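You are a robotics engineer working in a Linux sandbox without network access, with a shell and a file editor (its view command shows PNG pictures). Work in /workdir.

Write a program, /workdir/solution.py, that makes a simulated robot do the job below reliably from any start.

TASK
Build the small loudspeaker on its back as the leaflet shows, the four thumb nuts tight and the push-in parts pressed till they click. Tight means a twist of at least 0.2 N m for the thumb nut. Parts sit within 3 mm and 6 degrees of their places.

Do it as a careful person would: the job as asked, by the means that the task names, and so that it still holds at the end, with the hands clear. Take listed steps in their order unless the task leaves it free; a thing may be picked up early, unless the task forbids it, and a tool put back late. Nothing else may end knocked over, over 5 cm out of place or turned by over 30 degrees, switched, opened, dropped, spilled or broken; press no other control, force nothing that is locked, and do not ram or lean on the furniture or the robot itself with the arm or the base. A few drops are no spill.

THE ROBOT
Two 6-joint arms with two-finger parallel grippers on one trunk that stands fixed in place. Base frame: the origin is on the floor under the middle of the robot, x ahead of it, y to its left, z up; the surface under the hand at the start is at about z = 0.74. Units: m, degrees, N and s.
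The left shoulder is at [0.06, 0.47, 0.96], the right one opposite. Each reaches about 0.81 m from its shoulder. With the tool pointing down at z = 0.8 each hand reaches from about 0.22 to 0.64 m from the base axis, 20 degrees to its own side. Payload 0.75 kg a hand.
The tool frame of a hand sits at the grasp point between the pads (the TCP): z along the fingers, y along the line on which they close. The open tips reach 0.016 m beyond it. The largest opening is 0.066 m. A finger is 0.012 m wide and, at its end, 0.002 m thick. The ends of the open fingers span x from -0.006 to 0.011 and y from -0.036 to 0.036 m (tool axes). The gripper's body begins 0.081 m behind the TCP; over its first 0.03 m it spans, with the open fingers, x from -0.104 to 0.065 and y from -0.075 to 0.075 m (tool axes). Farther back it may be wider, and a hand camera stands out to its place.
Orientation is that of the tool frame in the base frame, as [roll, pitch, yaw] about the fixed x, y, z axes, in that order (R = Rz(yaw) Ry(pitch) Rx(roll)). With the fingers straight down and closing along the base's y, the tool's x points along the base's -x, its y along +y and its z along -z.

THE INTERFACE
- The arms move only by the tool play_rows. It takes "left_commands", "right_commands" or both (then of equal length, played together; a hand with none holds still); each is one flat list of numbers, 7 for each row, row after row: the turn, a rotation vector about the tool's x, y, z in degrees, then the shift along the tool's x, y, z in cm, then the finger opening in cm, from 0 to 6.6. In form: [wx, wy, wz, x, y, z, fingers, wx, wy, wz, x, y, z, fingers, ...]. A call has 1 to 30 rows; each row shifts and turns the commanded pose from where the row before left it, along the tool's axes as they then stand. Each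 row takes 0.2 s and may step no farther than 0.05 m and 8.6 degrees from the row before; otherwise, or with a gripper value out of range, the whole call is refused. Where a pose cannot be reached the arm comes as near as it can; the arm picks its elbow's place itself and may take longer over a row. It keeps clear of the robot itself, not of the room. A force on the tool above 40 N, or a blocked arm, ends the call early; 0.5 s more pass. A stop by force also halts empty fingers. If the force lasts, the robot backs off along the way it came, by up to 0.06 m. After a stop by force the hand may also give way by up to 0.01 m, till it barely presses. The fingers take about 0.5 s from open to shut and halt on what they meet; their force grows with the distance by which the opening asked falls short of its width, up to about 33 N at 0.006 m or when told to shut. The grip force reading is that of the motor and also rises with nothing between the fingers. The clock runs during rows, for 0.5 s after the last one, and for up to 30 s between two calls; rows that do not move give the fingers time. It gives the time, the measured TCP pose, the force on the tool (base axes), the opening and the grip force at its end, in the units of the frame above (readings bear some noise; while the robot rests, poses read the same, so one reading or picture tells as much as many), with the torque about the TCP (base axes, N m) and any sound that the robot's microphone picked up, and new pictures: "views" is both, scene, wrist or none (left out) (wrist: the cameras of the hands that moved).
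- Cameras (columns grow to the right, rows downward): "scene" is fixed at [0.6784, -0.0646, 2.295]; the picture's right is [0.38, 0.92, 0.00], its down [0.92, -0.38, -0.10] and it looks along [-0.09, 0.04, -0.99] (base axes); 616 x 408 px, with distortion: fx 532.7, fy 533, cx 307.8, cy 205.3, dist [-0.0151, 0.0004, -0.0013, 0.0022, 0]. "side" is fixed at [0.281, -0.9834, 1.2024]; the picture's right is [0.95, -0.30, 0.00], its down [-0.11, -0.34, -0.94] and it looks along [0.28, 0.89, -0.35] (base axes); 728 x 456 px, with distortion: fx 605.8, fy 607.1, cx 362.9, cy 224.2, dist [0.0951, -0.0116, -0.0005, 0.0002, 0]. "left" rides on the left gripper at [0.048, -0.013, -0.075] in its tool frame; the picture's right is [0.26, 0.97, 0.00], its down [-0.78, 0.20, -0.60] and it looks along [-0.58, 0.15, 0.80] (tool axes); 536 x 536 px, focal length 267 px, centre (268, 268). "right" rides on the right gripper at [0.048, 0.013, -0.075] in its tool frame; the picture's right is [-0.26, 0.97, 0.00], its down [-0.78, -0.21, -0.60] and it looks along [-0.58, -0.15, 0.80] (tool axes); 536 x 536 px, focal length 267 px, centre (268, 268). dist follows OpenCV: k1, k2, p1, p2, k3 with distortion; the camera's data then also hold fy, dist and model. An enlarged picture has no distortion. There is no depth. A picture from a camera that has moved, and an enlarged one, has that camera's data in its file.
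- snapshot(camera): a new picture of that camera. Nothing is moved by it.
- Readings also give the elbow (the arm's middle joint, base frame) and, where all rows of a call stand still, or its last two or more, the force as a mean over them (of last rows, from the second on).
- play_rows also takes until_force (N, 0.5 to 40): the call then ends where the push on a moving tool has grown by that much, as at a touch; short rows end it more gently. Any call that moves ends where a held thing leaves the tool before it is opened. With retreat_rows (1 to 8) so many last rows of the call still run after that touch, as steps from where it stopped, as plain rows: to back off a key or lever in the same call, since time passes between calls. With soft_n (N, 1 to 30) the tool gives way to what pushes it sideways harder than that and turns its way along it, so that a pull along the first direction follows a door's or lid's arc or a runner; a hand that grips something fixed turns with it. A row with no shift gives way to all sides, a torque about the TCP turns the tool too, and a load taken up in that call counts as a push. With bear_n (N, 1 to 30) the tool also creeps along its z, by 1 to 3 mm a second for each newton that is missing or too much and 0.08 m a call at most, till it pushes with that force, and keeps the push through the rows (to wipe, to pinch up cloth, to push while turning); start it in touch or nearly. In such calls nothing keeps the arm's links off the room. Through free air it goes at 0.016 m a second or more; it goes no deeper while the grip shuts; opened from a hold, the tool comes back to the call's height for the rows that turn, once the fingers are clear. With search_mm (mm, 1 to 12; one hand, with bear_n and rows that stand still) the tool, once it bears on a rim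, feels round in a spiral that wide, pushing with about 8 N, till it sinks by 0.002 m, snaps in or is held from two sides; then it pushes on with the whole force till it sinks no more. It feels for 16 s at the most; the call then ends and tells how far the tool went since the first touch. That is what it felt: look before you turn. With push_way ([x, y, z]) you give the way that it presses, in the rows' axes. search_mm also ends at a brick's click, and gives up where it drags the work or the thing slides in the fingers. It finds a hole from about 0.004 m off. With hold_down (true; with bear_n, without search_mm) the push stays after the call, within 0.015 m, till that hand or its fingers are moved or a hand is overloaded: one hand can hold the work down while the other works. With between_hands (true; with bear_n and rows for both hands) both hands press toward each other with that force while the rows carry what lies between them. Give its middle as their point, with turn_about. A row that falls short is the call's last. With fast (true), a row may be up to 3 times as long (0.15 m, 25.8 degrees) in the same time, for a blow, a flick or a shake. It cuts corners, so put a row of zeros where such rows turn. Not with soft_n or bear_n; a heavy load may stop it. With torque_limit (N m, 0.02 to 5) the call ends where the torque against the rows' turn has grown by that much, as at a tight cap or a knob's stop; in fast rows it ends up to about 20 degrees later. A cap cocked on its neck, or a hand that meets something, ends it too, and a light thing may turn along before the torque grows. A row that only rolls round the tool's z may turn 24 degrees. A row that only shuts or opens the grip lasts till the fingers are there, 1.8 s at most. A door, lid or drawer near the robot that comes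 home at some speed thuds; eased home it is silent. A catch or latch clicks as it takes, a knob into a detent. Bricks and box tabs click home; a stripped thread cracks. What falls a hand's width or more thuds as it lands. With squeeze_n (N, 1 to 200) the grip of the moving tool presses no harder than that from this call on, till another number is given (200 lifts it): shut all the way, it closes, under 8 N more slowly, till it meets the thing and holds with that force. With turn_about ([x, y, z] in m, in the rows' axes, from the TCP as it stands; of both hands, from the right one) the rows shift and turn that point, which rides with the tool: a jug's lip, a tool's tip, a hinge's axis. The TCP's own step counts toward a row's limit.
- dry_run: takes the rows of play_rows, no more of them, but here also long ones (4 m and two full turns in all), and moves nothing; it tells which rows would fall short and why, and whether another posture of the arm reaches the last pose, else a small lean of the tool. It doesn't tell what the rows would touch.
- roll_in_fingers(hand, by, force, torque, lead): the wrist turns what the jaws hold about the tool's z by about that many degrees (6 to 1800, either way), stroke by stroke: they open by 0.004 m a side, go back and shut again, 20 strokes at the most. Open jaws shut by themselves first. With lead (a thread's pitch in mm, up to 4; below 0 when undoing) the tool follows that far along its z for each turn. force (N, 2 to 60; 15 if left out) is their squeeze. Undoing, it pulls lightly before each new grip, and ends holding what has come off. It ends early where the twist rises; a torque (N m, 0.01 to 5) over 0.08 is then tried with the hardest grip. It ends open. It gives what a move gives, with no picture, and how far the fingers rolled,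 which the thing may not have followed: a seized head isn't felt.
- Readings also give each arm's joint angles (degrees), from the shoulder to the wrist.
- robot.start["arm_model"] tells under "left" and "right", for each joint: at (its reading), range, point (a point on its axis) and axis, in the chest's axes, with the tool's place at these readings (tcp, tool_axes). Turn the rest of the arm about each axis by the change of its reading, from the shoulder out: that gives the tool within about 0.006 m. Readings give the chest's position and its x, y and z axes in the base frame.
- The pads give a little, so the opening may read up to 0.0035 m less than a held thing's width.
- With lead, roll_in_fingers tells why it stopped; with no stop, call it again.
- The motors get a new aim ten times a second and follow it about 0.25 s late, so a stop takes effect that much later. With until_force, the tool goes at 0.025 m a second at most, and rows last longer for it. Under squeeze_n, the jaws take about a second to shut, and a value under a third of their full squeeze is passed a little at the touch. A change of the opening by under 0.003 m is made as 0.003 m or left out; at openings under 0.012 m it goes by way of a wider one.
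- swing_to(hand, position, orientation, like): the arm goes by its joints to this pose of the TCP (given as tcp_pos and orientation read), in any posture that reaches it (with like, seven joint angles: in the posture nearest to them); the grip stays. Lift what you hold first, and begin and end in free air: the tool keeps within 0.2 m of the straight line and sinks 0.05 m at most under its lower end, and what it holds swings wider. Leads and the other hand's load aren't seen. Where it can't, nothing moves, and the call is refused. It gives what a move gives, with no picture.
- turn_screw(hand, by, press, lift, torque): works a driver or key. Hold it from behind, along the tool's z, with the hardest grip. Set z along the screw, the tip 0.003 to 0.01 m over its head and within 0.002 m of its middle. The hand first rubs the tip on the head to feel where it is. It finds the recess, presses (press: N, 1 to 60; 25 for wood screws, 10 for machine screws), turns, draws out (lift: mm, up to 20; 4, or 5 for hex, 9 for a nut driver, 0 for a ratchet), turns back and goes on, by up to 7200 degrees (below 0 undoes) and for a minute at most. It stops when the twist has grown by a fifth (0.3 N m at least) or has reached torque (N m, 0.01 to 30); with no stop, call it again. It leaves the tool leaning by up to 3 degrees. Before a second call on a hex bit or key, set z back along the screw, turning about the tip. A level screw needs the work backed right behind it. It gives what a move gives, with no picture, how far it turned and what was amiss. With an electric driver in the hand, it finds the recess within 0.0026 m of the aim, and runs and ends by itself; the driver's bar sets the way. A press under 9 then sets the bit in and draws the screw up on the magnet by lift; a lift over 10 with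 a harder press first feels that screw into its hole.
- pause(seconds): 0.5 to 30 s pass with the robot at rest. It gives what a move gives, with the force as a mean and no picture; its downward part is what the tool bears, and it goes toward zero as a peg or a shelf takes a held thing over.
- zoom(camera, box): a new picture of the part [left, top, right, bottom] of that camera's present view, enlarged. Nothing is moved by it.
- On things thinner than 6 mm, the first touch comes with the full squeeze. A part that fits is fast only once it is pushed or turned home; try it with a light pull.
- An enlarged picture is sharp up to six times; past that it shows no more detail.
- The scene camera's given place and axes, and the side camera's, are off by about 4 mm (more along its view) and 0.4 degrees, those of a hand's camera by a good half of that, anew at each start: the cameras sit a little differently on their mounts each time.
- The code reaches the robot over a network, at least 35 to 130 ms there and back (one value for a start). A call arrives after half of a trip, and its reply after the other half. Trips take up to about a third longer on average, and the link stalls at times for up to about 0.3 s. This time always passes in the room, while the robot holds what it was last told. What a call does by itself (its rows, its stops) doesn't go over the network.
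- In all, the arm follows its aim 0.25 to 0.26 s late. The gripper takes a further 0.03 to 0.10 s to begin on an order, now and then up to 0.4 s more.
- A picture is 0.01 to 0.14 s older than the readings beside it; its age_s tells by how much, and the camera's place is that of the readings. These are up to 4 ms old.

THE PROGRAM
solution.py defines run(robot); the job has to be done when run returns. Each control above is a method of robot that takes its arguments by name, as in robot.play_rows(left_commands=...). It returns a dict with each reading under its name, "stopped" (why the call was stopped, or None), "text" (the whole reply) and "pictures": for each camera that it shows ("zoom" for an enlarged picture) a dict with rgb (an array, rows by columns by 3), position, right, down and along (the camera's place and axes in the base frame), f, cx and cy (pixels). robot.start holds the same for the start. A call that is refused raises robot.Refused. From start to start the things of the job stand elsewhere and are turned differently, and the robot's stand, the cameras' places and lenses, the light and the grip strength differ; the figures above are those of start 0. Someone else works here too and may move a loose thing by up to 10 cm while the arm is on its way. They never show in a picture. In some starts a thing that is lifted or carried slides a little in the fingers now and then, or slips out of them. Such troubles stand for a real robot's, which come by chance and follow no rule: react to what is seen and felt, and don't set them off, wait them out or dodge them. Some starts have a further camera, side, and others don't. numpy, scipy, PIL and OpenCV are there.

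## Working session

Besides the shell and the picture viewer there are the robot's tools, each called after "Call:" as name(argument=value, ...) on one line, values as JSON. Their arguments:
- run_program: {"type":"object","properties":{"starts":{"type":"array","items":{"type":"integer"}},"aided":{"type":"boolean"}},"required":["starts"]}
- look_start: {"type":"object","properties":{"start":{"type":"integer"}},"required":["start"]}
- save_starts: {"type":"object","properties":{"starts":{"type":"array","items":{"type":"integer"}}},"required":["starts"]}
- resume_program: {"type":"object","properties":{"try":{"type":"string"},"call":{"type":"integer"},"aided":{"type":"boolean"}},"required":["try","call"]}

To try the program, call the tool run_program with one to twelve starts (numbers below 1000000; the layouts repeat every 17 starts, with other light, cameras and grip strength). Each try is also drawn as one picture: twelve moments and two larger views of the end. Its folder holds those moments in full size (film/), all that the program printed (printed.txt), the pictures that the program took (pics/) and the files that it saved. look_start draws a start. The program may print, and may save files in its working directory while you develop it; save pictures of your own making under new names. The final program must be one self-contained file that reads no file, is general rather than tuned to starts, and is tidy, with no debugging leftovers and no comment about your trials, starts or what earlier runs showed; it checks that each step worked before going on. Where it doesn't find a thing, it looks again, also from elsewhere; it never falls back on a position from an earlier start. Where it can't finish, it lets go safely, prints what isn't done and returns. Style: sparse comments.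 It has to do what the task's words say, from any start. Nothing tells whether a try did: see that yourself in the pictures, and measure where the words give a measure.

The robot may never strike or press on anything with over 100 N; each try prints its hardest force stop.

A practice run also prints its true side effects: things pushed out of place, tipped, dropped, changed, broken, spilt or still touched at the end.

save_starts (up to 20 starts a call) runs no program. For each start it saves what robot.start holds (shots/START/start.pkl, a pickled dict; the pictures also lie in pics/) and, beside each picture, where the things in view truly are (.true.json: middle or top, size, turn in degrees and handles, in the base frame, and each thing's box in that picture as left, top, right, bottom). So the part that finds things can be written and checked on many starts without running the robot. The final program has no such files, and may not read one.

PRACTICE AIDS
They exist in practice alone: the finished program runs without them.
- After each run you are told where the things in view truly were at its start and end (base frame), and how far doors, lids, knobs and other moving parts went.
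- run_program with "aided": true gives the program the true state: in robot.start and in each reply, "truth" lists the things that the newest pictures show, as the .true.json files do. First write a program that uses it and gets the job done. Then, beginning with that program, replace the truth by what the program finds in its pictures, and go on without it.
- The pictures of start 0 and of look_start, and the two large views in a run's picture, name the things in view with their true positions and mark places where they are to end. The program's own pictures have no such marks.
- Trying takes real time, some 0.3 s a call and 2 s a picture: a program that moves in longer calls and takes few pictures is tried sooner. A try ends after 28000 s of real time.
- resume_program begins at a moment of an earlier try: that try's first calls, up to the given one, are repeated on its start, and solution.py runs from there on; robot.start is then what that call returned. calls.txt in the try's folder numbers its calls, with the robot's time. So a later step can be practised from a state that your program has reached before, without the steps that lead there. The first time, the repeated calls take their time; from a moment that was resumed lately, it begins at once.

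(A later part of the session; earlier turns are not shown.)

```bash
cd /workdir; cat src/g_plan.py src/c_parts.py
```

```text
# ---------------------------------------------------------------- planning

STAND = (0.19, 0.83)
ROOM = np.array([[0.21, -0.52], [0.68, 0.56]])
CELL = 0.004
TILTS = np.radians([0, -10, 10, -20, 20, -28, 28, -35, 35, -41, 41, -47, 47])
REGRASP = 1.6


class Grasp:
    """An arm, a grip, and the tool's pose in the part's frame before and after the fingers shut."""

    def __init__(self, arm, grip, taking, tool, tilt, cost):
        self.arm, self.grip, self.taking, self.tool, self.tilt, self.cost = arm, grip, taking, tool, tilt, cost


def cheapest(options, surcharge, tries=400, slack=0.0):
    """Of (cost, option) pairs the best, or one within slack of it, with a surcharge that is slow to work out."""
    best = (np.inf, None)
    for cost, option in sorted(options, key=lambda o: o[0])[:tries]:
        if cost + slack >= best[0]:
            break
        best = min(best, (cost + surcharge(option), option), key=lambda o: o[0])
    return best


def outline_of(points):
    return cv2.convexHull(np.float32(points[:, :2]))[:, 0]


def glide(start, goal, share):
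    """The cabinet's pose on its way over the table, clear of the robot's stand."""
    step = offset(goal, start) * share
    T = nudged(start, step * (1, 1, 0, 0, 0, 1))
    return shifted(T, EX * max(0, STAND[0] + 0.02 - apply(T, CLOUDS["cabinet"])[:, 0].min()))


class Bench:
    """What lies where, and how the hands can get at it."""

    def __init__(self, arms):
        self.arms, self.parts, self.reserved = arms, [], None
        self.clutter, self.unseen = np.zeros((0, 2)), None

    def of_kind(self, kind):
        return [p for p in self.parts if p.kind == kind]

    def loose(self, kind=None):
        return [p for p in self.parts if not p.fitted and p.kind != "cabinet" and kind in (None, p.kind)]

    def missing(self, kind):
        return STOCK[kind][0] - len(self.of_kind(kind))

    def others(self, view, *skip):
        """The bodies that may hide the first of these parts."""
        box = view.project(apply(skip[0].pose, skip[0].cloud))[0]
        seen = [(p, view.project(apply(p.pose, p.cloud))[0]) for p in self.parts if p not in skip]
        return [(p.shape, p.pose) for p, uv in seen if (uv.min(0) < box.max(0)).all() and (uv.max(0) > box.min(0)).all()]

    def clearance(self, X, skip):
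        room = [0.06, np.maximum(X[:, 0] - STAND[0], X[:, 2] - STAND[1]).min()]
        for part in self.parts:
            near = X[np.linalg.norm(X - part.place, axis=1) < np.linalg.norm(part.cloud, axis=1).max() + 0.06]
            if part not in skip and len(near):
                room.append(part.shape.distance(apply(inv(part.pose), near)))
        return min(room)

    def crowding(self, T, opening, skip):
        X = apply(T, hand_cloud(opening))
        room = min(self.clearance(X, skip), X[:len(BODY), 2].min() - TABLE - 0.006)
        return np.inf if room < 0.002 else (max(0, 0.016 - room) / 0.01) ** 2 + max(0, X[:, 1].max() - 0.61) * 30

    def grasps(self, part, arms):
        """All grasps within the arms' range, with a cost that leaves out how crowded they are."""
        found, up = [], part.pose[:3, 2] if part.upright else EZ
        across = unit(np.cross(EZ, part.pose[:3, 2]))
        for grip in GRIPS[part.kind] if part.upright else GRIPS_LYING.get(part.kind, ()):
            if part.upright:
                headings = range(0, 180, 15) if grip.heading is None else [grip.heading]
                lines = [part.pose[:3, :3] @ level(a * DEG) for a in headings]
            else:
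                lines = [np.cross(across, EZ) if grip.heading == AXIAL else across]
            point = apply(part.pose, grip.point)
            for line, sign, tilt in itertools.product(lines, (-1, 1), TILTS[np.abs(TILTS) <= grip.lean]):
                y, z = sign * line, turn(line * tilt) @ -up
                R = np.c_[np.cross(y, z), y, z]
                T = pose(point - R @ PAD, R)
                T = shifted(T, EZ * max(0, TABLE + 0.002 - apply(T, FINGER_CLOUD)[:, 2].min()))
                for arm, twist in itertools.product(arms, grip.skews):
                    taking = inv(part.pose) @ pose(point, turn(EZ * twist)) @ shifted(T, -point)
                    cost = arm.strain(part.pose @ taking, WEIGHT.get(part.kind, 0)) + abs(tilt) + grip.penalty + 3 * abs(twist)
                    if cost < np.inf:
                        found.append(Grasp(arm, grip, taking, inv(part.pose) @ T, tilt, cost))
        return found

    def grasp_crowding(self, part, grasp):
        return self.crowding(part.pose @ grasp.taking, grasp.grip.opening, [part])

    def varied_grasps(self, part):
        """The best few grasps for each arm and tilt."""
        every, chosen = sorted(self.grasps(part, self.arms), key=lambda g: g.cost), []
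        for arm, tilt in itertools.product(self.arms, set(np.abs(TILTS))):
            alike = [g for g in every if g.arm is arm and abs(g.tilt) == tilt][:24]
            for grasp in alike:
                grasp.cost += self.grasp_crowding(part, grasp)
            chosen += sorted((g for g in alike if g.cost < np.inf), key=lambda g: g.cost)[:4]
        return chosen

    def seat_for(self, part, grasp, work, seat):
        """The cost of seating a part with this grasp, and its pose in the cabinet's frame."""
        def options():
            yaws = np.arange(0, 360, 15) if part.round else (0, 180) if part.kind == "block" else (0,)
            if part.kind == "nut":
                yaws = [grasp.arm.joints(work @ pose(seat) @ grasp.tool)[5] / DEG + STROKE - 5]
            for yaw in yaws:
                S = pose(seat, turn(EZ * yaw * DEG))
                T = work @ S @ grasp.tool
                outward = (S @ grasp.tool)[:2, 0] @ seat[:2] / 0.1
                high = shifted(T, EZ * (FIRST_TOUCH[part.kind] * MM - seat[2] + 0.008))
                yield grasp.arm.strain(high) + 0.4 * (1.3 - outward), S

        skip = [part, *self.of_kind("baffle")]
        return cheapest(options(), lambda S: min(2, 0.3 * self.crowding(work @ S @ grasp.tool, grasp.grip.opening, skip)))

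    def direct(self, part, work, seat):
        """A grasp with which an arm can both take the part and seat it, or None."""
        if not part.upright:
            return None
        options = [(g.cost, g) for g in self.grasps(part, self.fitters(part.kind, work, seat)) if g.grip.penalty == g.tilt == 0]
        return cheapest(options, lambda g: self.grasp_crowding(part, g) + self.seat_for(part, g, work, seat)[0])[1]

    def fitters(self, kind, work, seat):
        reach = {arm: arm.radius(apply(work, seat + GRIPS[kind][0].point)) for arm in self.arms}
        return [arm for arm in self.arms if reach[arm] < max(0.578, min(reach.values()) + 1e-6)]

    def free_room(self, skip):
        """Gives a function that tells how far points on the table are from the nearest thing."""
        def cells(p):
            return np.round((p[..., :2] - ROOM[0] + 0.1) / CELL).astype(np.int32)

        free = np.ones(cells(ROOM[1] + 0.1)[::-1], np.uint8)
        for part in self.parts:
            if part is not skip:
                corners = cells(outline_of(apply(part.pose, part.cloud)))
                cv2.fillConvexPoly(free, corners, 0)
                cv2.polylines(free, [corners], True, 0, 9 if part.kind == "cabinet" else 1)
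        at = cells(self.clutter)
        at = at[((at >= 0) & (at < free.shape[::-1])).all(1)]
        free[at[:, 1], at[:, 0]] = 0
        if self.unseen is not None and skip.kind != "baffle":
            cv2.fillConvexPoly(free, cells(self.unseen), 0)
        if self.reserved is not None:
            cv2.fillConvexPoly(free, cells(self.reserved), 0)
            cv2.polylines(free, [cells(self.reserved)], True, 0, 9)
        distance = cv2.distanceTransform(free, cv2.DIST_L2, 5) * CELL

        def room(p):
            at = np.clip(cells(p), 0, np.array(free.shape[::-1]) - 1)
            inside = ((p[..., :2] > ROOM[0]) & (p[..., :2] < ROOM[1])).all(-1)
            return distance[at[..., 1], at[..., 0]] * inside

        return room

    def work_left(self, p, axis, fitters):
        """How much more handling a part needs that rests at p with its axis pointing this way."""
        def fetch(r):
            near = (np.clip(r - 0.51, 0, None) / 0.07) ** 2 + (np.clip(0.33 - r, 0, None) / 0.05) ** 2
            return np.where(r < 0.565, near, REGRASP * (1 + (r > 0.67)) + 6 * (r - 0.5))

        if axis[2] > 0.9:
            return np.min([fetch(arm.radius(p)) for arm in fitters], axis=0)
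        return REGRASP + np.min([fetch(arm.radius(p + 0.17 * axis)) + 0.5 * REGRASP * (arm not in fitters)
                                 + (unit((arm.shoulder - p)[..., :2]) @ axis[:2]) ** 2 for arm in self.arms], axis=0)

    def relay(self, part, fitters):
        """A grasp and a resting pose on the table from which the part is easier to fit; None if there is none."""
        grasps, room = self.varied_grasps(part), self.free_room(part)
        spots = np.array([(x, y, 0) for x in np.arange(0.23, 0.66, 0.015) for y in np.arange(-0.5, 0.55, 0.015)])
        stood = pose(EZ * TABLE, turn_onto(part.pose[:3, 2], EZ) @ part.pose[:3, :3])
        options, now = [], self.work_left(part.place, part.pose[:3, 2], fitters)
        for rest, yaw in itertools.product([stood] + [shifted(part.pose, -part.place * (1, 1, 0))] * (not part.upright),
                                           np.radians(np.arange(0, 360, 20))):
            rest = flat_pose(0, 0, 0, yaw) @ rest
            rim = outline_of(apply(rest, part.cloud))
            rim = np.vstack([rim * k + np.roll(rim, 1, axis=0) * (1 - k) for k in np.arange(0, 1, 0.1 if len(rim) < 12 else 1)])
            gap = room(spots[:, None, :2] + np.vstack([rim, rim / 2])).min(1)
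            left = self.work_left(spots, rest[:3, 2], fitters)
            tried = sum(np.linalg.norm((spots - p)[:, :2], axis=1) < 0.04 for p in part.visited)
            cost = (np.where(gap > 0.012, (np.clip(0.045 - gap, 0, None) / 0.03) ** 2, np.inf) + left
                    + 5 * (left > max(now - 1, 0.8)) + tried + np.linalg.norm((spots - part.place)[:, :2], axis=1))
            for grasp in grasps:
                T = rest @ grasp.tool
                wrist = spots + T[:3, 3] - WRIST * T[:3, 2] - grasp.arm.shoulder
                far = np.linalg.norm(wrist, axis=1)
                total = cost + np.where((far < 0.594) & (far > 0.3), (np.clip(far - 0.56, 0, None) / 0.05) ** 2, np.inf)
                if T[2, 2] < -0.55:
                    for k in np.argsort(total)[:24:3]:
                        options.append((total[k] + grasp.cost, (grasp, shifted(rest, spots[k]))))

        def next_grasp(rest):
            moved = Part(part.kind, rest)
            if moved.upright:
                last = self.work_left(moved.place, EZ, fitters) < REGRASP
                useful = [g for g in self.grasps(moved, fitters if last else self.arms) if g.grip.penalty == last * g.tilt == 0]
            else:
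                useful = [g for g in self.grasps(moved, self.arms) if g.tool[2, 2] < -0.55]
            crowding = cheapest([(g.cost, g) for g in useful],
                                lambda g: self.crowding(rest @ g.taking, g.grip.opening, [part]), 12)[0]
            return min(3, 0.3 * crowding)

        def surcharge(option):
            grasp, rest = option
            cost = grasp.arm.strain(rest @ grasp.tool, WEIGHT.get(part.kind, 0))
            if cost < np.inf:
                cost += self.crowding(rest @ grasp.tool, grasp.grip.opening, [part])
            if cost < np.inf:
                key = rest.round(3).tobytes()
                onward[key] = onward[key] if key in onward else next_grasp(rest)
                cost += onward[key]
            return cost

        onward = {}
        return cheapest(options, surcharge, 1500, 0.35)[1]

    def site(self, cabinet):
        """Where the cabinet should stand so that the hands reach all its seats from straight above."""
        def reach_cost(arm, p):
            r = arm.radius(p)
            return np.inf if r > 0.572 else (max(0, r - 0.53) / 0.05) ** 2

        owners = {kind: [min(self.arms, key=lambda arm: arm.radius(p.place)) for p in self.loose(kind)] for kind in GRIPS}

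        def fitting_cost(T):
            total = 0
            for kind, seat in SEATS:
                handover = 5 * REGRASP if kind == "baffle" else REGRASP
                point = apply(T, np.array(seat) * MM + GRIPS[kind][0].point)
                total += min(reach_cost(arm, point) + handover * np.mean([o is not arm for o in owners[kind]] or [0])
                             for arm in self.arms)
            return total

        options = [(fitting_cost(cabinet.pose) - 0.3 + 30 * max(0, cabinet.place[0] - STAND[0] - 0.11), cabinet.pose)]
        for yaw, y in itertools.product(np.radians([90, 270]), np.arange(-0.2, 0.2, 0.01)):
            T = flat_pose(0, y, TABLE, yaw)
            T = shifted(T, EX * (STAND[0] + 0.025 - apply(T, cabinet.cloud)[:, 0].min()))
            options.append((fitting_cost(T) + 1.5 * abs(offset(T, cabinet.pose)[5]), T))

        def surcharge(T):
            return sum(10 if p.kind == "baffle" else 0.7 * REGRASP for p in self.in_the_way(self.swept(cabinet, T)))

        return cheapest(options, surcharge)[1]

    def swept(self, cabinet, goal):
        return outline_of(np.vstack([apply(glide(cabinet.pose, goal, k), cabinet.cloud) for k in np.linspace(0, 1, 7)]))

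    def in_the_way(self, area):
        def near(part):
            rim = outline_of(apply(part.pose, part.cloud))
            return max(cv2.pointPolygonTest(area, p.tolist(), True) for p in rim) > -0.012

        return [part for part in self.loose() if near(part)]

    def haul(self, cabinet, goal):
        """The grasp on a wall that takes the cabinet farthest toward its site, and the poses on that way."""
        way = [glide(cabinet.pose, goal, k) for k in np.linspace(0, 1, 11)]
        options = []
        for grasp in self.grasps(cabinet, self.arms):
            strains = list(itertools.takewhile(np.isfinite, (grasp.arm.strain(T @ grasp.tool) for T in way)))
            if len(strains) > 1:
                options.append((grasp.cost + 1.5 * max(strains) + 0.6 * (len(way) - len(strains)), (grasp, way[:len(strains)])))
        return cheapest(options, lambda o: max(self.crowding(T @ o[0].tool, 0.03, [cabinet]) for T in o[1][::2]))[1]

WOOD, PLY, WALNUT, SLATE = (185, 140, 85), (175, 132, 80), (85, 58, 48), (72, 70, 75)
STEEL, BRASS, COPPER, RED = (215, 210, 200), (205, 145, 25), (150, 70, 25), (185, 52, 38)
GREEN, YELLOW, WHITE, FOAM = (55, 110, 62), (220, 170, 45), (225, 208, 185), (165, 150, 132)
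BLACK, DARK, CONE, ALLOY = (55, 51, 49), (22, 20, 17), (138, 143, 124), (190, 182, 170)
CORNERS = list(itertools.product((-1, 1), repeat=2))
STUDS = [(114 * i, 64 * j) for i, j in CORNERS]
RIM, FACE = 72, 84


def cabinet_shape():
    s = Shape().box((0, 0), (237, 137), (0, 10.3), PLY)
    for k in (-1, 1):
        s.box((0, 74.2 * k), (260, 11.6), (0, RIM), WALNUT).box((124.2 * k, 0), (11.6, 136.8), (0, RIM), WALNUT)
        s.box((28.5 * k - 50, 0), (3.5, 98.5), (10.3, 15.8), PLY)
    for k in (-1, 0, 1):
        s.box((-50, 47.5 * k), (53.5, 3.5), (10.3, 15.8), PLY)
    for i, j in CORNERS:
        s.box((111.4 * i, 61.4 * j), (14, 14), (10.3, 71.6), PLY)
        s.lathe((114 * i, 64 * j), (2.4, 71.6, STEEL), (2.4, 90, STEEL), (0, 91, None))
        s.lathe((72 + 28 * i, 19.3 * j), (4.5, 10.3, WHITE), (4.5, 17, WHITE), (0, 17, None))
        if j < 0:
            s.lathe((72 + 28 * i, -19.3), (2.2, 17, WHITE), (2.2, 24.4, WHITE), (0, 24.4, None))
    return s


SHAPES = {
    "cabinet": cabinet_shape(),
    "baffle": Shape()
    .box((0, 0), (260, 160), (0, 12), SLATE,
         [(x, y, 3.6) for x, y in STUDS] + [(-50, 0, 45.1), (58, 0, 18.7), (30, 50, 13.5), (30, -50, 13.5)])
    .lathe((108, 0), (4.8, 12, STEEL), (4.8, 14.2, STEEL), (2.4, 14.2, STEEL), (2.4, 24, STEEL), (0, 24, None)),
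    "board": Shape()
    .box((0, 0), (72, 55), (0, 2.5), GREEN, [(28, -19, 3), (-28, -19, 3)])
    .box((27, 9), (7.9, 24), (2.5, 9.4), WHITE)
    .lathe((-27, 12), (5.4, 2.5, YELLOW), (5.4, 14.3, YELLOW), (0, 14.3, None))
    .lathe((0, 0), (16, 2.5, BLACK), (16, 4.7, BLACK), (14.7, 4.7, COPPER), (14.7, 23, BLACK), (16, 23, BLACK),
           (16, 25, BLACK), (0, 25, None)),
    "block": Shape().box((0, 0), (49.4, 40.4), (0, 23.7), FOAM),
    "nut": Shape().lathe((0, 0), (9, 0, BLACK), (9, 4.5, BLACK), (13.05, 4.5, BRASS), (12.8, 14, BRASS),
                         (3.25, 14, BLACK), (3.25, 0, None)),
    "woofer": Shape().lathe((0, 0), (30, 0, BLACK), (30, 14, BLACK), (44, 44.5, BLACK), (54, 44.5, BLACK),
                            (54, 48.5, BLACK), (41, 48.5, DARK), (34.1, 46.3, CONE), (10.8, 40, COPPER),
                            (10.8, 61, COPPER), (7, 68, COPPER), (0, 71, None)),
    "tweeter": Shape().lathe((0, 0), (18.2, 0, (150, 120, 80)), (18.2, 21.5, BLACK), (25, 21.5, (200, 160, 110)),
                             (25, 31, ALLOY), (22.5, 32, ALLOY), (10.75, 27.8, BLACK), (0, 29.5, None)),
    "vent": Shape().lathe((0, 0), (10, 0, RED), (11.9, 0, RED), (13.1, 1.8, RED), (13.1, 42.3, RED), (17, 42.3, RED),
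                          (17, 51.4, RED), (13.9, 51.4, (90, 20, 12)), (10, 0, None)),
    "knob": Shape().lathe((0, 0), (8.6, 0, (95, 78, 60)), (7.9, 10.9, WHITE), (7.6, 19, WHITE), (0, 19, None)),
}



def fingers_shape(gap, whole=True):
    s = Shape()
    for k in (-1, 1):
        tip, middle, knee, root = ((z, xs, k * (gap / 2 / MM + np.array(ys))) for z, xs, ys in FINGER)
        s.wedge(tip, middle)
        if whole:
            s.wedge(middle, knee).wedge(knee, root)
    return s


FINGER = [(15.2, (-1, 8.6), (0, 2.3)), (-20, (-13.6, 15.8), (3.4, 17.3)), (-44, (-22, 24), (5.3, 29)),
          (-81, (-25, 29), (7, 33))]
CLOUDS = {kind: np.vstack([shape.outline(EZ, lambda _: 0.015)[0], np.reshape(shape.lines, (-1, 3))])
          for kind, shape in SHAPES.items()}
BODY = np.array([p for xs, ys, zs in [((-25, 0, 30), range(-75, 76, 15), (-81,)),
                                      ((45, 65), (-25, -8, 8, 25), (-66, -85, -105)),
                                      ((-45, -65, -88, -110), (-24, 0, 24), (-100, -125))]
                 for p in itertools.product(xs, ys, zs)]) * MM
FINGER_CLOUD = fingers_shape(0).outline(EZ, lambda _: 0.009)[0]


def hand_cloud(gap):
    return np.vstack([BODY, FINGER_CLOUD + np.sign(FINGER_CLOUD[:, 1:2] + 1e-9) * EY * gap / 2])


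class Grip:
    """Where the pads meet a part (mm) and the heading along which they close (None: any; AXIAL: along z).

    A grip with a penalty serves only to move the part nearer, not to fit it.
    """

    def __init__(self, point, heading, width, squeeze=200, penalty=0.0, spare=20, lean=50, skew=0):
        self.point, self.heading, self.width = np.array(point) * MM, heading, width * MM
        self.opening, self.squeeze, self.penalty = min(width + spare, 66) * MM, squeeze, penalty
        self.lean, self.skews = lean * DEG, {0, -skew * DEG, skew * DEG}


AXIAL = "axial"
PAD, TIP = np.array([3, 0, 8.5]) * MM, np.array([3, 0, 15.2]) * MM
GRIPS = {
    "cabinet": [*(Grip((x, 74.2 * k, 56), 90, 11.6, spare=26, lean=30) for x in (-70, 0, 70) for k in (-1, 1)),
                *(Grip((124.2 * k, 0, 56), 0, 11.6, spare=26, lean=30) for k in (-1, 1))],
    "board": [*(Grip((0, 0, 16), heading, 29.4) for heading in (90, 70, 110)), Grip((0, 0, 24), None, 32, 25, 0.7)],
    "block": [Grip((0, 0, 17), 0, 49.4, 20), Grip((0, 0, 15), 90, 40.4, 20, 0.1, spare=26, skew=18)],
    "baffle": [Grip((17.2, 0, 7), 0, 44.2, spare=16, lean=21),
               *(Grip((3.3, 33.3 * k, 7), 32 * k, 35.8, 200, 1, spare=12, lean=21) for k in (-1, 1)),
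               *(Grip((-50, 62.5 * k, 7), 90, 35, 200, 2) for k in (-1, 1)),
               *(Grip((30, 71.7 * k, 7), 90, 16.5, 200, 2.2, spare=12, lean=29) for k in (-1, 1)),
               Grip((103.4, 0, 7), 0, 53.3, 200, 2.4, lean=36), Grip((-112.5, 0, 7), 0, 35, 200, 2.6)],
    "nut": [Grip((0, 0, 10), None, 26, 25)],
    "woofer": [Grip((0, 0, 53), None, 21.6)],
    "tweeter": [Grip((0, 0, 30), None, 50)],
    "vent": [Grip((0, 0, 51), None, 34)],
    "knob": [Grip((0, 0, 14), None, 16.2)],
}
GRIPS_LYING = {
    "vent": [Grip((0, 0, 47), None, 34), Grip((0, 0, 27), None, 26.2, 25, 1.5, skew=22),
             Grip((0, 0, 25.7), AXIAL, 51.4, 25, 2)],
    "knob": [Grip((0, 0, 10), None, 16.2, skew=22), Grip((0, 0, 9.5), AXIAL, 19, 25, 1, skew=18)],
}
# In the leaflet's order: where each part's foot goes, in the cabinet's frame (mm).
SEATS = [("board", (72, 0, 17)), ("block", (-50, -23.75, 10.3)), ("block", (-50, 23.75, 10.3)),
         ("baffle", (0, 0, RIM)), *(("nut", (*STUDS[k], FACE)) for k in (0, 3, 1, 2)),
         ("tweeter", (58, 0, FACE - 21.5)), ("woofer", (-50, 0, FACE - 44.5)),
         ("vent", (30, -50, FACE - 42.3)), ("vent", (30, 50, FACE - 42.3)), ("knob", (108, 0, FACE + 2.2))]
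# Height of each part's foot when it first meets the work (mm).
FIRST_TOUCH = {"board": 24.4, "block": 15.8, "baffle": 91, "nut": 91, "tweeter": FACE, "woofer": FACE - 36,
               "vent": FACE, "knob": RIM + 24}
WEIGHT = {"baffle": 3.7, "woofer": 7.0}
PUSH_IN = ("tweeter", "woofer", "vent", "knob")
# Height of the face that the fingertips may press on, and their opening for it (mm).
PRESS = {"tweeter": (31.5, 42), "woofer": (70, 0), "vent": (51.4, 28.5), "knob": (19, 0)}
# Degrees by which a part is turned to and fro to find its seat.
TWIST = {"board": 4, "block": 4, "baffle": 1.5}
# The wrist's range for a stroke on a nut, and how far a nut surely runs free (degrees).
STROKE, FREE_RUN = 157, 1800


class Part:
    def __init__(self, kind, T):
        self.kind, self.pose, self.shape, self.cloud = kind, T, SHAPES[kind], CLOUDS[kind]
        self.seat, self.fitted, self.visited = None, False, []

    @property
    def place(self):
        return self.pose[:3, 3]

    @property
    def upright(self):
        return self.pose[2, 2] > 0.9

    @property
    def round(self):
        return not self.shape.boxes

    def begun(self, seat):
        """Whether it is a nut on this stud or a push-in part in this hole."""
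        return (self.kind in ("nut", *PUSH_IN) and self.seat is not None and norm((self.seat[:3, 3] - seat)[:2]) < 0.0025
                and self.seat[2, 2] > 0.985 and self.seat[2, 3] < (FIRST_TOUCH[self.kind] + (2 if self.kind == "nut" else -2)) * MM)
```

```bash
cd /workdir; cat build.py x6.py x0.py tr.sh lg.sh crop.py src/z_debug.py; ls runs | tail -8
```

```text
"""build.py [dev patch file] [ck=path]: makes solution.py; with no argument, the final one."""
import sys,glob,re,base64
args=sys.argv[1:]
src=''.join(open(f).read() for f in sorted(glob.glob('/workdir/src/[a-y]_*.py')))
if args:
    src+=open('/workdir/src/z_debug.py').read()
    ck=[a[3:] for a in args if a.startswith('ck=')]
    src+='\nRESUME=%r\n'%((int(re.findall(r'ck_(\d+)',ck[0])[0]),base64.b64encode(open(ck[0],'rb').read())) if ck else None,)
    for a in args:
        if not a.startswith('ck='): src+='\n'+open(a).read()
else: src=''.join(l for l in src.splitlines(True) if not l.rstrip().endswith('#D'))
open('/workdir/solution.py','w').write(src); compile(src,'solution.py','exec'); print(len(src.splitlines()),'lines')

def assemble(self):
    mode = int(round(self.robot.start['left_tcp_pos'][0] * 1e4)) if not hasattr(self, 'mode') else self.mode
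    self.mode = mode
    skip = SKIPS[mode % len(SKIPS)]
    print('skipping', skip)
    for kind, seat in SEATS[self.done:]:
        if kind not in skip and self.done not in skip:
            checkpoint(self, kind)
            self.persist(self.install, kind, np.array(seat) * MM)
        self.done += 1
Job.assemble = assemble
SKIPS = [('board', 'block', 'nut', 11), ('board', 'block', 6, 7, *PUSH_IN)] * 2 + [(5, 6, 7, *PUSH_IN)]

#!/bin/bash
# tr.sh runprefix: the steps and troubles of each start
for d in runs/$1*; do echo "== $d"; grep -h "TROUBLE\|SLID\|NOT SEEN\|NO CLICK\|SEARCHED\|TOP PRESS\|AGAIN\|REFUSED\|SWING ST\|AT SEAT" $d/log.txt | sed "s/\['.*line [0-9]*, in \([a-z_]*\).*line [0-9]*, in \([a-z_]*\).*/(\1 \2)/; s/TROUBLE/!!/; s/  */ /g" | cut -c1-${W:-110} | tr '\n' ';'; echo; done
#!/bin/bash
# lg.sh run start from to [grep -v pattern]
awk -v a=$3 -v b=$4 '$1+0>=a && $1+0<=b' runs/$1_start$2/log.txt | grep -v "${5:-offsets}" | sed 's/the commanded pose is now the measured one/CMD=MEAS/; s/(the readings are from after the stop)//' | cut -c1-${W:-170}
"""crop.py rundir cols size call[:raw] ...: crops round the fitted non-anchor part, raw beside overlay"""
exec(open('/workdir/dev.py').read())
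log_fit=lambda *a:None
def getfit(d,c,k=0):
    F=[f for f in pickle.load(open(d+'/fits.pkl','rb')) if f['call']==c][k]
    fn=[f for f in glob.glob(d+'/pics/*.json') if 'true' not in f and (lambda j:np.allclose(j['position'],F['key'][0]) and j['age_s']==F['key'][1] and j['cx']==F['key'][2])(json.load(open(f)))][-1][:-4]+'png'
    v=View(loadpic(fn),F['camera'])
    if F['gap'] is not None: v.fingers=[(fingers_shape(F['gap']),F['tool'])]
    return v,F
if __name__=='__main__':
    d=sys.argv[1]; ims=[]; size=int(sys.argv[3])
    for a in sys.argv[4:]:
        c,k=(a+':0').split(':')[:2]; v,F=getfit(d,int(c),int(k)); sh=SHAPES[F['kind']]
        uv=np.clip(v.project(apply(F["pose"],CLOUDS[F["kind"]]))[0],0,v.size); c0=(uv.min(0)+uv.max(0))/2; w=min(np.ptp(uv,axis=0).max()*.7,268); s=size/2/w
        im=cv2.warpAffine((255*(v.rgb[:,:,::-1]/255)**.7).astype(np.uint8),np.array([[s,0,size/2-s*c0[0]],[0,s,size/2-s*c0[1]]]),(size,size),flags=cv2.INTER_CUBIC); ims.append(im.copy())
        P,nn,st=v.edges(sh,F['pose'],[(SHAPES[k],T) for k,T in F['others']]); u=v.project(apply(F['pose'],P))[0]; pl,di=v.candidates(u,nn,st,3,.7); ok=((np.abs(pl)<1.2)*di).max(1)>.2
        for p,o in zip((u-c0)*s+size/2,ok): cv2.circle(im,tuple(int(x) for x in p*16),20,(0,255,0) if o else (255,0,255),-1,cv2.LINE_AA,4)
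        ims.append(im)
    sheet(ims,int(sys.argv[2]))


import pickle, time, base64, traceback
np.set_printoptions(precision=3, suppress=True, linewidth=200)
FITS, CALLS = [], [0]
LOG = []
def log(*a):
    LOG.append(' '.join(str(np.round(x, 3) if isinstance(x, (float, np.ndarray)) else x) for x in (CALLS[0], *a)))
def flush():
    open('log.txt', 'w').write('\n'.join(LOG) + '\n'); pickle.dump(FITS, open('fits.pkl', 'wb'))
def register():
    import sys, types
    m = sys.modules['sol'] = types.ModuleType('sol')
    for k, v in list(globals().items()):
        if isinstance(v, type) and v.__module__ == __name__: v.__module__ = 'sol'; setattr(m, k, v)
def resume(robot):
    register()
    if not RESUME: return None
    job = pickle.loads(base64.b64decode(RESUME[1])); CALLS[0] = RESUME[0]; attach(job, robot); return job
def log_fit(view, shape, prior, fit, others):
    name = lambda s: ([k for k, v in SHAPES.items() if v is s] + ['fingers'])[0]
    d = offset(fit.pose, prior)
    log('fit', len(FITS), name(shape), 'q', round(fit.quality, 2), 'n', fit.count, *mmdeg(d))
    FITS.append(dict(call=CALLS[0], key=view.key, camera=view.camera, kind=name(shape), prior=prior, pose=fit.pose, quality=fit.quality,
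                     gap=view.arm.gap if view.arm else None, tool=view.arm.pose if view.arm else None, others=[(name(s), T) for s, T in others]))
KIND = {'speaker cabinet': 'cabinet', 'damping block': 'block', 'speaker baffle': 'baffle', 'crossover board': 'board', 'thumb nut': 'nut', 'woofer': 'woofer', 'tweeter': 'tweeter', 'bass vent': 'vent', 'level knob': 'knob'}
def truepose(t):
    k = KIND[t['name']]; c = np.array(t['centre'])
    if t['tilt'] > 45:
        R = turn(EZ * (t['yaw'] + 180) * DEG) @ turn(EY * t['tilt'] * DEG); return pose(c - R[:, 2] * t['size'][2] / 2, R)
    return flat_pose(c[0], c[1], c[2] - t['size'][2] / 2 if k == 'baffle' else t['foot_top_z'][0], t['yaw'] * DEG)
class Counted:
    def __init__(s, robot): s.robot, s.start, s.Refused, s.truth = robot, robot.start, robot.Refused, robot.start.get('truth')
    def __getattr__(s, n):
        def f(**kw):
            CALLS[0] += 1
            r = getattr(s.robot, n)(**kw)
            if r.get('truth'): s.truth = r['truth']
            return r
        return f
def checkpoint(job, tag):
    robot = job.robot
    for o in (job, *job.arms): o.robot = None
    for p in job.bench.parts: p.shape = None
    pickle.dump(job, open(f'ck_{CALLS[0]}.pkl', 'wb'))
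    attach(job, robot)
    log('CHECKPOINT', tag); flush()
def attach(job, robot):
    for o in (job, *job.arms): o.robot = robot
    for p in job.bench.parts: p.shape = SHAPES[p.kind]
def truth_of(job, kind, near=None):
    L = [t for t in job.robot.truth or [] if KIND.get(t['name']) == kind]
    if near is not None: L = sorted(L, key=lambda t: norm(t['centre'] - near))[:1]
    for t in L: log('TRUTH', kind, t['centre'], t['yaw'], t['tilt'], t['foot_top_z'])
def mmdeg(d): return [' '.join('%.1f' % x for x in v).join('[]') for v in (d[:3] * 1000, d[3:] / DEG)]
def log_call(arm, r):
    extra = [l for l in r['text'].splitlines() if not l.startswith(('left_', 'right_', 'chest', 'time_s')) or len(l) > 90]
    extra = [l for l in extra if 'joints allow' not in l and l.strip()]
    log('call', arm.side[0], r['time_s'], (arm.reading[:3, 3] * 1000).round(1), round(arm.gap * 1000, 1), r[arm.side + '_ft_force'], r[arm.side + '_ft_torque'][2], r[arm.side + '_joint angles'][-1], *extra)

def run(robot):
    robot = Counted(robot); t0 = time.process_time()
    job = resume(robot) or Job(robot)
    try:
        try:
            if job.cabinet is None: job.prepare()
            elif job.done == 0: job.persist(job.move_cabinet)
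            job.assemble()
        except Trouble as trouble: print(f"Not done ({trouble}): " + ", ".join(kind for kind, _ in SEATS[job.done:]))
        checkpoint(job, 'end')
        job.leave()
    except Exception: log(traceback.format_exc()); print(traceback.format_exc()[-300:])
    print('troubles', sum('TROUBLE' in l for l in LOG), 'cpu', round(time.process_time() - t0))
    flush()
024_start56
024_start57
024_start58
024_start60
024_start61
024_start62
024_start64
024_start66
```

```bash
cd /workdir; cat src/h_survey.py src/d_view.py
```

```text
# ---------------------------------------------------------------- finding the parts

AREA = np.array([[0.17, -0.76], [0.95, 0.72]])
# Largest first: how many there are of each part, and by which angles it may lie tipped.
STOCK = {"baffle": (1, [0]), "woofer": (1, [0]), "board": (1, [0]), "vent": (2, [85, 0]), "tweeter": (1, [0]),
         "block": (2, [0]), "nut": (4, [0]), "knob": (1, [0])}
LEAST_WORTH = {"block": 1.12, "vent": 1.1, "nut": 0.85}
GLARES = (0, (90, 110, 70), (100, 145, 190))


def flattened(tiles, eye, area):
    """Views from one place, joined into one that looks straight down, 1 mm to a pixel."""
    size = np.round((area[1] - area[0])[::-1] / MM).astype(int)
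    centre = (area[1] - eye[:2])[::-1] / MM
    view = View({"rgb": np.zeros((*size[::-1], 3)), "f": (eye[2] - TABLE) / MM, "cx": centre[0], "cy": centre[1]},
                pose(eye, np.array([-EY, -EX, -EZ]).T))
    ground = view.on_plane(np.indices(size).T.reshape(-1, 2), TABLE)
    total, weight = np.zeros_like(view.rgb), np.full(view.rgb.shape[:2], 1e-6, np.float32)
    for tile in tiles:
        at = np.float32(tile.project(ground)[0]).reshape(*weight.shape, 2)
        share = np.clip(np.minimum(at, tile.size - 1 - at).min(2), 0, 12)
        total += cv2.remap(tile.rgb, at, None, cv2.INTER_LINEAR) * share[..., None]
        weight += share
    view.rgb = total / weight[..., None]
    return view


def overhead_view(robot, correction):
    """The whole table, from enlarged pictures of the scene camera."""
    whole = View(robot.start["pictures"]["scene"])
    eye = whole.camera[:3, 3] + correction[:3]
    ground = np.array([(x, y, TABLE) for x in np.linspace(*AREA[:, 0], 60) for y in np.linspace(*AREA[:, 1], 110)])
    uv = whole.project(ground)[0]
    low, high = np.maximum(uv.min(0) - 4, 0).astype(int), np.minimum(uv.max(0) + 4, whole.size).astype(int)
    magnify = norm(eye - ground.mean(0)) / whole.f / (1.15 * MM)
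    cuts = [np.linspace(a, b, int(np.ceil((b - a) * magnify / n)) + 1) for a, b, n in zip(low, high, whole.size)]
    tiles = []
    for (left, right), (top, bottom) in itertools.product(*(zip(c, c[1:]) for c in cuts)):
        if ((uv > (left, top)) & (uv < (right, bottom))).all(1).mean() > 0.002:
            box = np.clip([left - 4, top - 4, right + 4, bottom + 4], 0, np.tile(whole.size, 2)).astype(int)
            picture = robot.zoom(camera="scene", box=box.tolist())["pictures"]["zoom"]
            tiles.append(View(picture, nudged(camera_pose(picture), correction)))
    return flattened(tiles, eye, AREA)


def resting(kind, tilt, height=0.0):
    """The pose of a part that rests with its middle above the origin, tipped by this angle."""
    T = pose(R=turn(EY * tilt * DEG))
    X = apply(T, CLOUDS[kind])
    return shifted(T, np.r_[-(X.min(0) + X.max(0))[:2] / 2, TABLE + height - X[:, 2].min()])


def tones(ratio):
    """Lightness and two hues of colours that are given as multiples of the table's."""
    mix = np.float32([[0.33, 0.33, 0.33], [2.2, -2.2, 0], [0.7, 0.7, -1.4]])
    return np.log(np.clip(ratio, 0.12, None), dtype=np.float32) @ mix.T


class Survey:
    """Finds parts in a flattened view by matching their likenesses, then their edges."""

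    def __init__(self, view):
        self.view = view
        small = np.log(view.rgb[::4, ::4] + 4)
        middle = small[small.shape[0] // 4:, small.shape[1] // 8:-small.shape[1] // 8]
        middle = middle[middle[..., 0] > middle[..., 2] + 0.25]
        wood = np.median(middle - middle.mean(1, keepdims=True), axis=0)
        woody = np.linalg.norm(small - small.mean(2, keepdims=True) - wood, axis=2) < 0.16
        woody = np.float32(woody & (small.mean(2) > np.median(middle.mean(1)) - 0.5))[..., None]
        ground = sum(w * cv2.GaussianBlur(np.dstack([small * woody, woody]), (0, 0), s) for s, w in ((7, 1), (35, 0.02)))
        ground = cv2.resize(np.exp(ground[..., :3] / (ground[..., 3:] + 1e-9)), tuple(view.size))
        self.tones = tones((view.rgb + 4) / ground)
        self.woody = cv2.resize(woody, tuple(view.size))
        self.maps = {cell: cv2.blur(self.tones, (cell, cell))[::cell, ::cell] for cell in (1, 2, 4)}
        self.explained = np.zeros(view.rgb.shape[:2], np.uint8)

    def pixels(self, kind, T):
        return outline_of(self.view.project(apply(T, CLOUDS[kind]))[0])

    def match(self, kind, T, reach, count=1):
        """Slides a part's likeness by up to reach (rows, columns); gives the best (score, pose) pairs."""
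        uv = self.pixels(kind, T)
        cell = 4 if np.ptp(uv, axis=0).max() > 200 else 2 if kind not in ("nut", "knob") else 1
        low, high = ((uv.min(0) - 6) // cell).astype(int), ((uv.max(0) + 6) // cell).astype(int) + 2
        grid = np.indices(high - low).T
        colour = self.view.render((grid + low).reshape(-1, 2) * cell, [(SHAPES[kind], T)])[1]
        margin = np.array(reach[::-1]) // cell
        frame = np.float32([[1, 0, margin[0] - low[0]], [0, 1, margin[1] - low[1]]])
        patch = cv2.warpAffine(self.maps[cell], frame, tuple(high - low + 2 * margin), flags=cv2.INTER_NEAREST)
        power = cv2.matchTemplate(patch ** 2, np.ones((*grid.shape[:2], 3), np.float32), cv2.TM_CCORR)
        brass, score = np.linalg.norm(colour - BRASS, axis=1, keepdims=True) < 20, 0
        for glare in GLARES if kind == "nut" else (0,):
            likeness = cv2.GaussianBlur(tones((colour + brass * glare) / WOOD).reshape(*grid.shape[:2], 3), (0, 0), 0.6)
            own = (likeness ** 2).sum()
            cross = cv2.matchTemplate(patch, likeness, cv2.TM_CCORR)
            score = np.maximum(score, cross / np.sqrt((power + 0.1 * own) * own / 1.1))
        nearness = (self.view.camera[2, 3] - apply(T, CLOUDS[kind].mean(0))[2]) / self.view.f
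        found = []
        for _ in range(count):
            _, best, _, at = cv2.minMaxLoc(score)
            du, dv = (at - margin) * cell * nearness
            found.append((best, shifted(T, (-dv, -du, 0))))
            cv2.circle(score, at, int(max(high - low) * 0.5), 0, -1)
        return found

    def plausible(self, kind, T):
        """Whether a part would lie here on bare table, clear of what has been found already."""
        body, ring = np.zeros((2, *self.explained.shape), np.uint8)
        corners = np.int32(self.pixels(kind, T))
        cv2.polylines(ring, [corners], True, 1, 50)
        cv2.fillConvexPoly(body, corners, 1)
        ring = (ring > body) & (self.explained == 0)
        return body.any() and ring.any() and self.explained[body > 0].mean() < 0.45 and self.woody[ring].mean() > 0.45

    def candidates(self, kind, rest, count):
        span = 0 if abs(rest[2, 2]) > 0.99 and not SHAPES[kind].boxes else 180 if kind == "block" else 360
        step = 10 if kind in ("cabinet", "baffle") else 20
        (width, height), found, tried, places = self.view.size, [], [], []
        strips = self.view.on_plane([(width * k / 6, height / 2) for k in (1, 3, 5)], TABLE)
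        for (x, y, _), yaw in itertools.product(strips, range(0, span + (not span), step)):
            T = flat_pose(x, y, 0, yaw * DEG) @ rest
            found += self.match(kind, T, (height // 2 - 24, width // 6 + 12), 2 * count + (2 if span else 8))
        for score, T in sorted(found, key=lambda f: -f[0]):
            place = T @ inv(rest)
            if score > 0.3 and len(places) < 2 * count + 2 and all(norm(place[:3, 3] - p) > 0.025 for p in tried):
                tried.append(place[:3, 3])
                if self.plausible(kind, T):
                    places.append(place)
        return [self.refine(kind, place, rest, span) for place in places]

    def refine(self, kind, place, rest, span):
        """The best pose near a place, with its worth; a part's two ends are told apart here."""
        results = []
        for flip in (0, 180) if span == 360 else (0,):
            score, T = max((self.match(kind, place @ flat_pose(0, 0, 0, (flip + a) * DEG) @ rest, (16, 16))[0]
                            for a in ((-10, -5, 0, 5, 10) if span else (0,))), key=lambda f: f[0])
            cov = spread(4, 4, 4, 3, 3, 3) if kind == "baffle" else spread(3, 3, 0.3, 0.2, 0.2, 4)
            fit = self.view.fit(SHAPES[kind], T, cov, reach=8 if SHAPES[kind].boxes else 4)
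            results.append((score + 0.5 * fit.quality, fit.pose))
        log("cand", kind, results[0][1][:2, 3], [np.round(r[0], 2) for r in results])  #D
        return max(results, key=lambda r: r[0])

    def explain(self, part):
        cv2.fillConvexPoly(self.explained, np.int32(self.pixels(part.kind, part.pose)), 1)

    def find(self, kind, count, tilts, height=0.0):
        found = [pair for tilt in tilts for pair in self.candidates(kind, resting(kind, tilt, height), count)]
        parts = []
        for worth, T in sorted(found, key=lambda f: -f[0]):
            if worth > LEAST_WORTH.get(kind, 1.0) and len(parts) < count and self.plausible(kind, T):
                parts.append(Part(kind, T))
                self.explain(parts[-1])
                log("found", kind, T[:3, 3], T[:3, 2], round(worth, 2))  #D
        return parts

    def clutter(self):
        """Points on the table that show edges of other things."""
        smooth = cv2.GaussianBlur(self.tones[..., 0], (0, 0), 1.5)
        known = cv2.dilate(self.explained, cv2.getStructuringElement(cv2.MORPH_ELLIPSE, (41, 41)))
        _, labels, stats, _ = cv2.connectedComponentsWithStats(np.uint8((np.hypot(*np.gradient(smooth)) > 0.025) > known))
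        edges = (labels > 0) & (stats[labels, cv2.CC_STAT_AREA] > 120)
        return self.view.on_plane(np.argwhere(edges[::2, ::2])[:, ::-1] * 2, TABLE)[:, :2]

# ---------------------------------------------------------------- seeing

class View:
    """A picture with the pose of its camera (x right, y down, z along)."""

    def __init__(self, picture, camera=None):
        self.rgb = picture["rgb"].astype(np.float32)
        self.f, self.centre = float(picture["f"]), np.array([picture["cx"], picture["cy"]]) - 0.5
        self.size = np.array(self.rgb.shape[1::-1])
        self.camera = camera_pose(picture) if camera is None else camera
        self.arm, self.fingers = None, []
        self.key = picture.get('position'), picture.get('age_s'), picture['cx']  #D

    def project(self, X):
        q = (np.asarray(X) - self.camera[:3, 3]) @ self.camera[:3, :3]
        return q[..., :2] / np.maximum(q[..., 2:], 1e-3) * self.f + self.centre, q[..., 2]

    def rays(self, uv):
        return np.c_[(uv - self.centre) / self.f, np.ones(len(uv))] @ self.camera[:3, :3].T

    def on_plane(self, uv, z):
        rays = self.rays(np.reshape(uv, (-1, 2)))
        return self.camera[:3, 3] + rays * (z - self.camera[2, 3]) / np.minimum(rays[:, 2:], -1e-3)

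    def inside(self, uv, margin=3):
        return ((uv > margin) & (uv < self.size - 1 - margin)).all(-1)

    def render(self, uv, bodies):
        """Depth, expected colour and index of the body (-1: none) seen at these pixels."""
        rays = self.rays(uv)
        depth, colour, owner = np.full(len(uv), np.inf), np.tile(np.float64(WOOD), (len(uv), 1)), np.full(len(uv), -1)
        for k, (shape, T) in enumerate(bodies):
            d, c, n = shape.cast(apply(inv(T), self.camera[:3, 3]), rays @ T[:3, :3])
            hit = d < depth
            depth[hit], owner[hit] = d[hit], k
            colour[hit] = c[hit] * (0.6 + 0.4 * np.clip(n[hit] @ T[2, :3], 0, 1))[:, None]
        return depth, colour, owner

    def edges(self, shape, T, others=(), pitch=4.0):
        """The visible edges of a shape: points in its frame, normals in the picture, expected colour steps."""
        eye = apply(inv(T), self.camera[:3, 3])
        P, tangent = shape.outline(eye, lambda p: pitch * norm(p - eye) / self.f)
        uv, z = self.project(apply(T, P))
        along = self.project(apply(T, P + 1e-4 * tangent))[0] - uv
        keep = self.inside(uv) & (z > 0.02) & (np.linalg.norm(along, axis=1) * z / self.f > 2e-5)
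        P, uv, z, normal = P[keep], uv[keep], z[keep], unit(along[keep])[:, ::-1] * (1, -1)
        probes = np.vstack([uv + k * normal for k in (-0.15, 0.15, -1.2, 1.2)])
        depth, colour, owner = (a.reshape(4, len(P), *a.shape[1:])
                                for a in self.render(probes, [(shape, T), *others, *self.fingers]))
        slack = np.maximum(1.5 * MM, 2.5 * z / self.f)
        close, far = colour[1] - colour[0], colour[3] - colour[2]
        strength = np.linalg.norm(far, axis=1) / np.linalg.norm(colour[2] + colour[3], axis=1) * 2
        keep = ((depth[:2].min(0) > z - slack) & (owner[:2] == 0).any(0) & (strength > 0.15)
                & ((owner[2:] <= 0) | (depth[2:] > z - slack)).all(0) & ((close * far).sum(1) > 0.3 * (far * far).sum(1)))
        # Foam in shadow and bright metal may be darker or lighter than anything but black.
        known = (colour[2:].max(2).min(0) < 60) | all(shape is not SHAPES[kind] for kind in ("block", "nut", "tweeter"))
        return P[keep], normal[keep], (unit(far) * known[:, None])[keep]

    def response(self, uv, normal, step, reach, blur):
        """How well the picture matches the expected colour steps, along each normal."""
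        s = np.arange(-reach - 1.0, reach + 1.1, 0.5)
        image = cv2.GaussianBlur(self.rgb, (0, 0), blur)
        profile = 0
        for side in (-1.2, 0, 1.2):
            at = (uv + side * normal[:, ::-1] * (1, -1))[:, None] + s[:, None] * normal[:, None]
            profile = profile + cv2.remap(image, at.astype(np.float32), None, cv2.INTER_LINEAR,
                                          borderMode=cv2.BORDER_REPLICATE) / 3
        change = profile[:, 4:] - profile[:, :-4]
        size = np.linalg.norm(change, axis=2)
        agree = np.where(step.any(1)[:, None], np.einsum("nsc,nc->ns", change, step) / (size + 1e-6), 0.7)
        mean = unit(profile[:, 4:] + profile[:, :-4])
        hue = np.linalg.norm(change - mean * (change * mean).sum(2, keepdims=True), axis=2)
        return s[2:-2], size * np.clip(agree + 0.1, 0, 1) + hue, np.linalg.norm(profile[:, 2:-2], axis=2)

    def candidates(self, uv, normal, step, reach, blur):
        """For each edge point the few best places along its normal, and how distinct they are (0 to 1)."""
        s, score, bright = self.response(uv, normal, step, reach, blur)
        a, b, c = score[:, :-2], score[:, 1:-1], score[:, 2:]
        peak = np.where((b >= a) & (b > c), b / (bright[:, 1:-1] * 0.06 + 6) * max(1, blur), 0)
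        rows, best = np.arange(len(uv))[:, None], np.argsort(-peak, axis=1)[:, :4]
        fine = 0.25 * (a - c) / np.minimum(a - 2 * b + c, -1e-6)
        peak = peak[rows, best]
        return (s[1:-1] + np.clip(fine, -0.25, 0.25))[rows, best], np.clip(peak - 0.45, 0, None) / (peak + 0.3)

    def jacobian(self, X, origin, normal):
        """Change of the edges' places along their normals with a nudge of the body."""
        q = (X - self.camera[:3, 3]) @ self.camera[:3, :3]
        g = (np.c_[normal, -(normal * q[:, :2]).sum(1) / q[:, 2]] * self.f / q[:, 2:]) @ self.camera[:3, :3].T
        return np.c_[g, np.cross(X - origin, g)]

    def coarse(self, shape, T, others, reach):
        """Slides a shape across the picture, by up to reach pixels, to where its edges match best."""
        P, normal, step = self.edges(shape, T, others)
        if len(P) < 8:
            return T, 0.0
        pick = np.linspace(0, len(P) - 1, min(len(P), 150)).astype(int)
        (uv, z), normal, step = self.project(apply(T, P[pick])), normal[pick], step[pick]
        grid = float(np.clip(np.ptp(uv, axis=0).max() / 45, 1, 4))
        image = cv2.GaussianBlur(self.rgb, (0, 0), 0.8 * grid)
        scale = (np.linalg.norm(image, axis=2, keepdims=True) * 0.06 + 6) / grid * 4
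        gx, gy = (cv2.Sobel(image, -1, dx, 1 - dx) / scale for dx in (1, 0))
        s = np.arange(-(reach // grid), reach // grid + 1) * grid
        shifts = np.stack(np.meshgrid(s, s), -1).reshape(-1, 2)
        shifts = shifts[np.linalg.norm(shifts, axis=1) <= reach]
        at = (uv[None] + shifts[:, None]).astype(np.float32)
        known = step.any(1)
        step = np.where(known[:, None], step, (0.8, 0.5, 0.2))
        ax, ay = ((cv2.remap(g, at, None, cv2.INTER_LINEAR) * step).sum(2) for g in (gx, gy))
        across = ax * normal[:, 0] + ay * normal[:, 1]
        across = np.where(known, across, np.abs(across))
        score = (np.clip(across, 0, None) ** 3 / (np.hypot(ax, ay) ** 3 + 0.8 * np.hypot(ax, ay) ** 2 + 0.05)).mean(1)
        k = np.argmax(score * (1 - 0.15 * (shifts ** 2).sum(1) / reach ** 2))
        return shifted(T, self.camera[:3, :2] @ shifts[k] * np.median(z) / self.f), float(score[k])

    def fit(self, shape, prior, cov, others=(), start=None, reach=8):
        """Fits a shape's edges to the picture, given a prior pose and its covariance."""
        T = prior if start is None else start
        firm = np.linalg.inv(cov)
        for reach in [r for r in (16, 8, 4) if r <= reach] + [2.5, 2]:
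            P, normal, step = self.edges(shape, T, others)
            if len(P) < 8:
                return Fit(prior, np.zeros((6, 6)), 0.0, 0)
            seen = self.project(apply(T, P))[0]
            places, distinct = self.candidates(seen, normal, step, int(reach + 1), max(0.7, reach / 8))
            for width in np.geomspace(reach * 0.7, max(reach * 0.25, 0.7), 5):
                X = apply(T, P)
                miss = places - ((self.project(X)[0] - seen) * normal).sum(1)[:, None]
                vote = distinct / (1 + (miss / width) ** 2) ** 2
                rows, k = np.arange(len(P)), vote.argmax(1)
                miss, J = miss[rows, k], self.jacobian(X, T[:3, 3], normal)
                weight = vote[rows, k] / (width ** 2 + len(P) / 150)
                info = (J.T * weight) @ J
                T = nudged(T, np.linalg.solve(info + firm, J.T @ (weight * miss) - firm @ offset(T, prior)))
        good = np.clip(2.5 * distinct, 0, 1) * (np.abs(places - (places[rows, k] - miss)[:, None]) < 1.2)
        return Fit(T, info, float(good.max(1).mean()), len(P))

    def find(self, shape, prior, cov, others=(), least=0.6):
        """Like fit, but searches as widely as the covariance asks."""
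        reach = 3 * np.sqrt(np.linalg.eigvalsh(cov[:3, :3])[-1]) * self.f / norm(prior[:3, 3] - self.camera[:3, 3])
        fit = self.fit(shape, prior, cov, others) if reach < 12 else Fit(prior, None, 0.0, 0)
        if fit.quality < max(least, 0.8):
            twist, size = min(np.sqrt(cov[5, 5]), 15 * DEG), np.abs(shape.boxes)[:, :6].max() if shape.boxes else 0.03
            steps = int(twist * max(size, 0.06) / 0.0035 + 0.6) if shape.boxes or prior[2, 2] < 0.9 else 0
            starts = [self.coarse(shape, nudged(prior, np.r_[0, 0, 0, 0, 0, a]), others, np.clip(reach, 15, 90))
                      for a in np.linspace(-2 * twist, 2 * twist, 2 * steps + 1) * (steps > 0)]
            for start, _ in sorted(starts, key=lambda s: -s[1])[:2]:
                fit = max(fit, self.fit(shape, prior, cov, others, start), key=lambda f: f.quality)
        log_fit(self, shape, prior, fit, others)  #D
        return fit


class Fit:
    def __init__(self, T, info, quality, count):
        self.pose, self.info, self.quality, self.count = T, info, quality, count


def camera_pose(picture):
    axes = np.array([picture["right"], picture["down"], picture["along"]], float).T
    return pose(picture["position"], Rotation.from_matrix(axes).as_matrix())
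```

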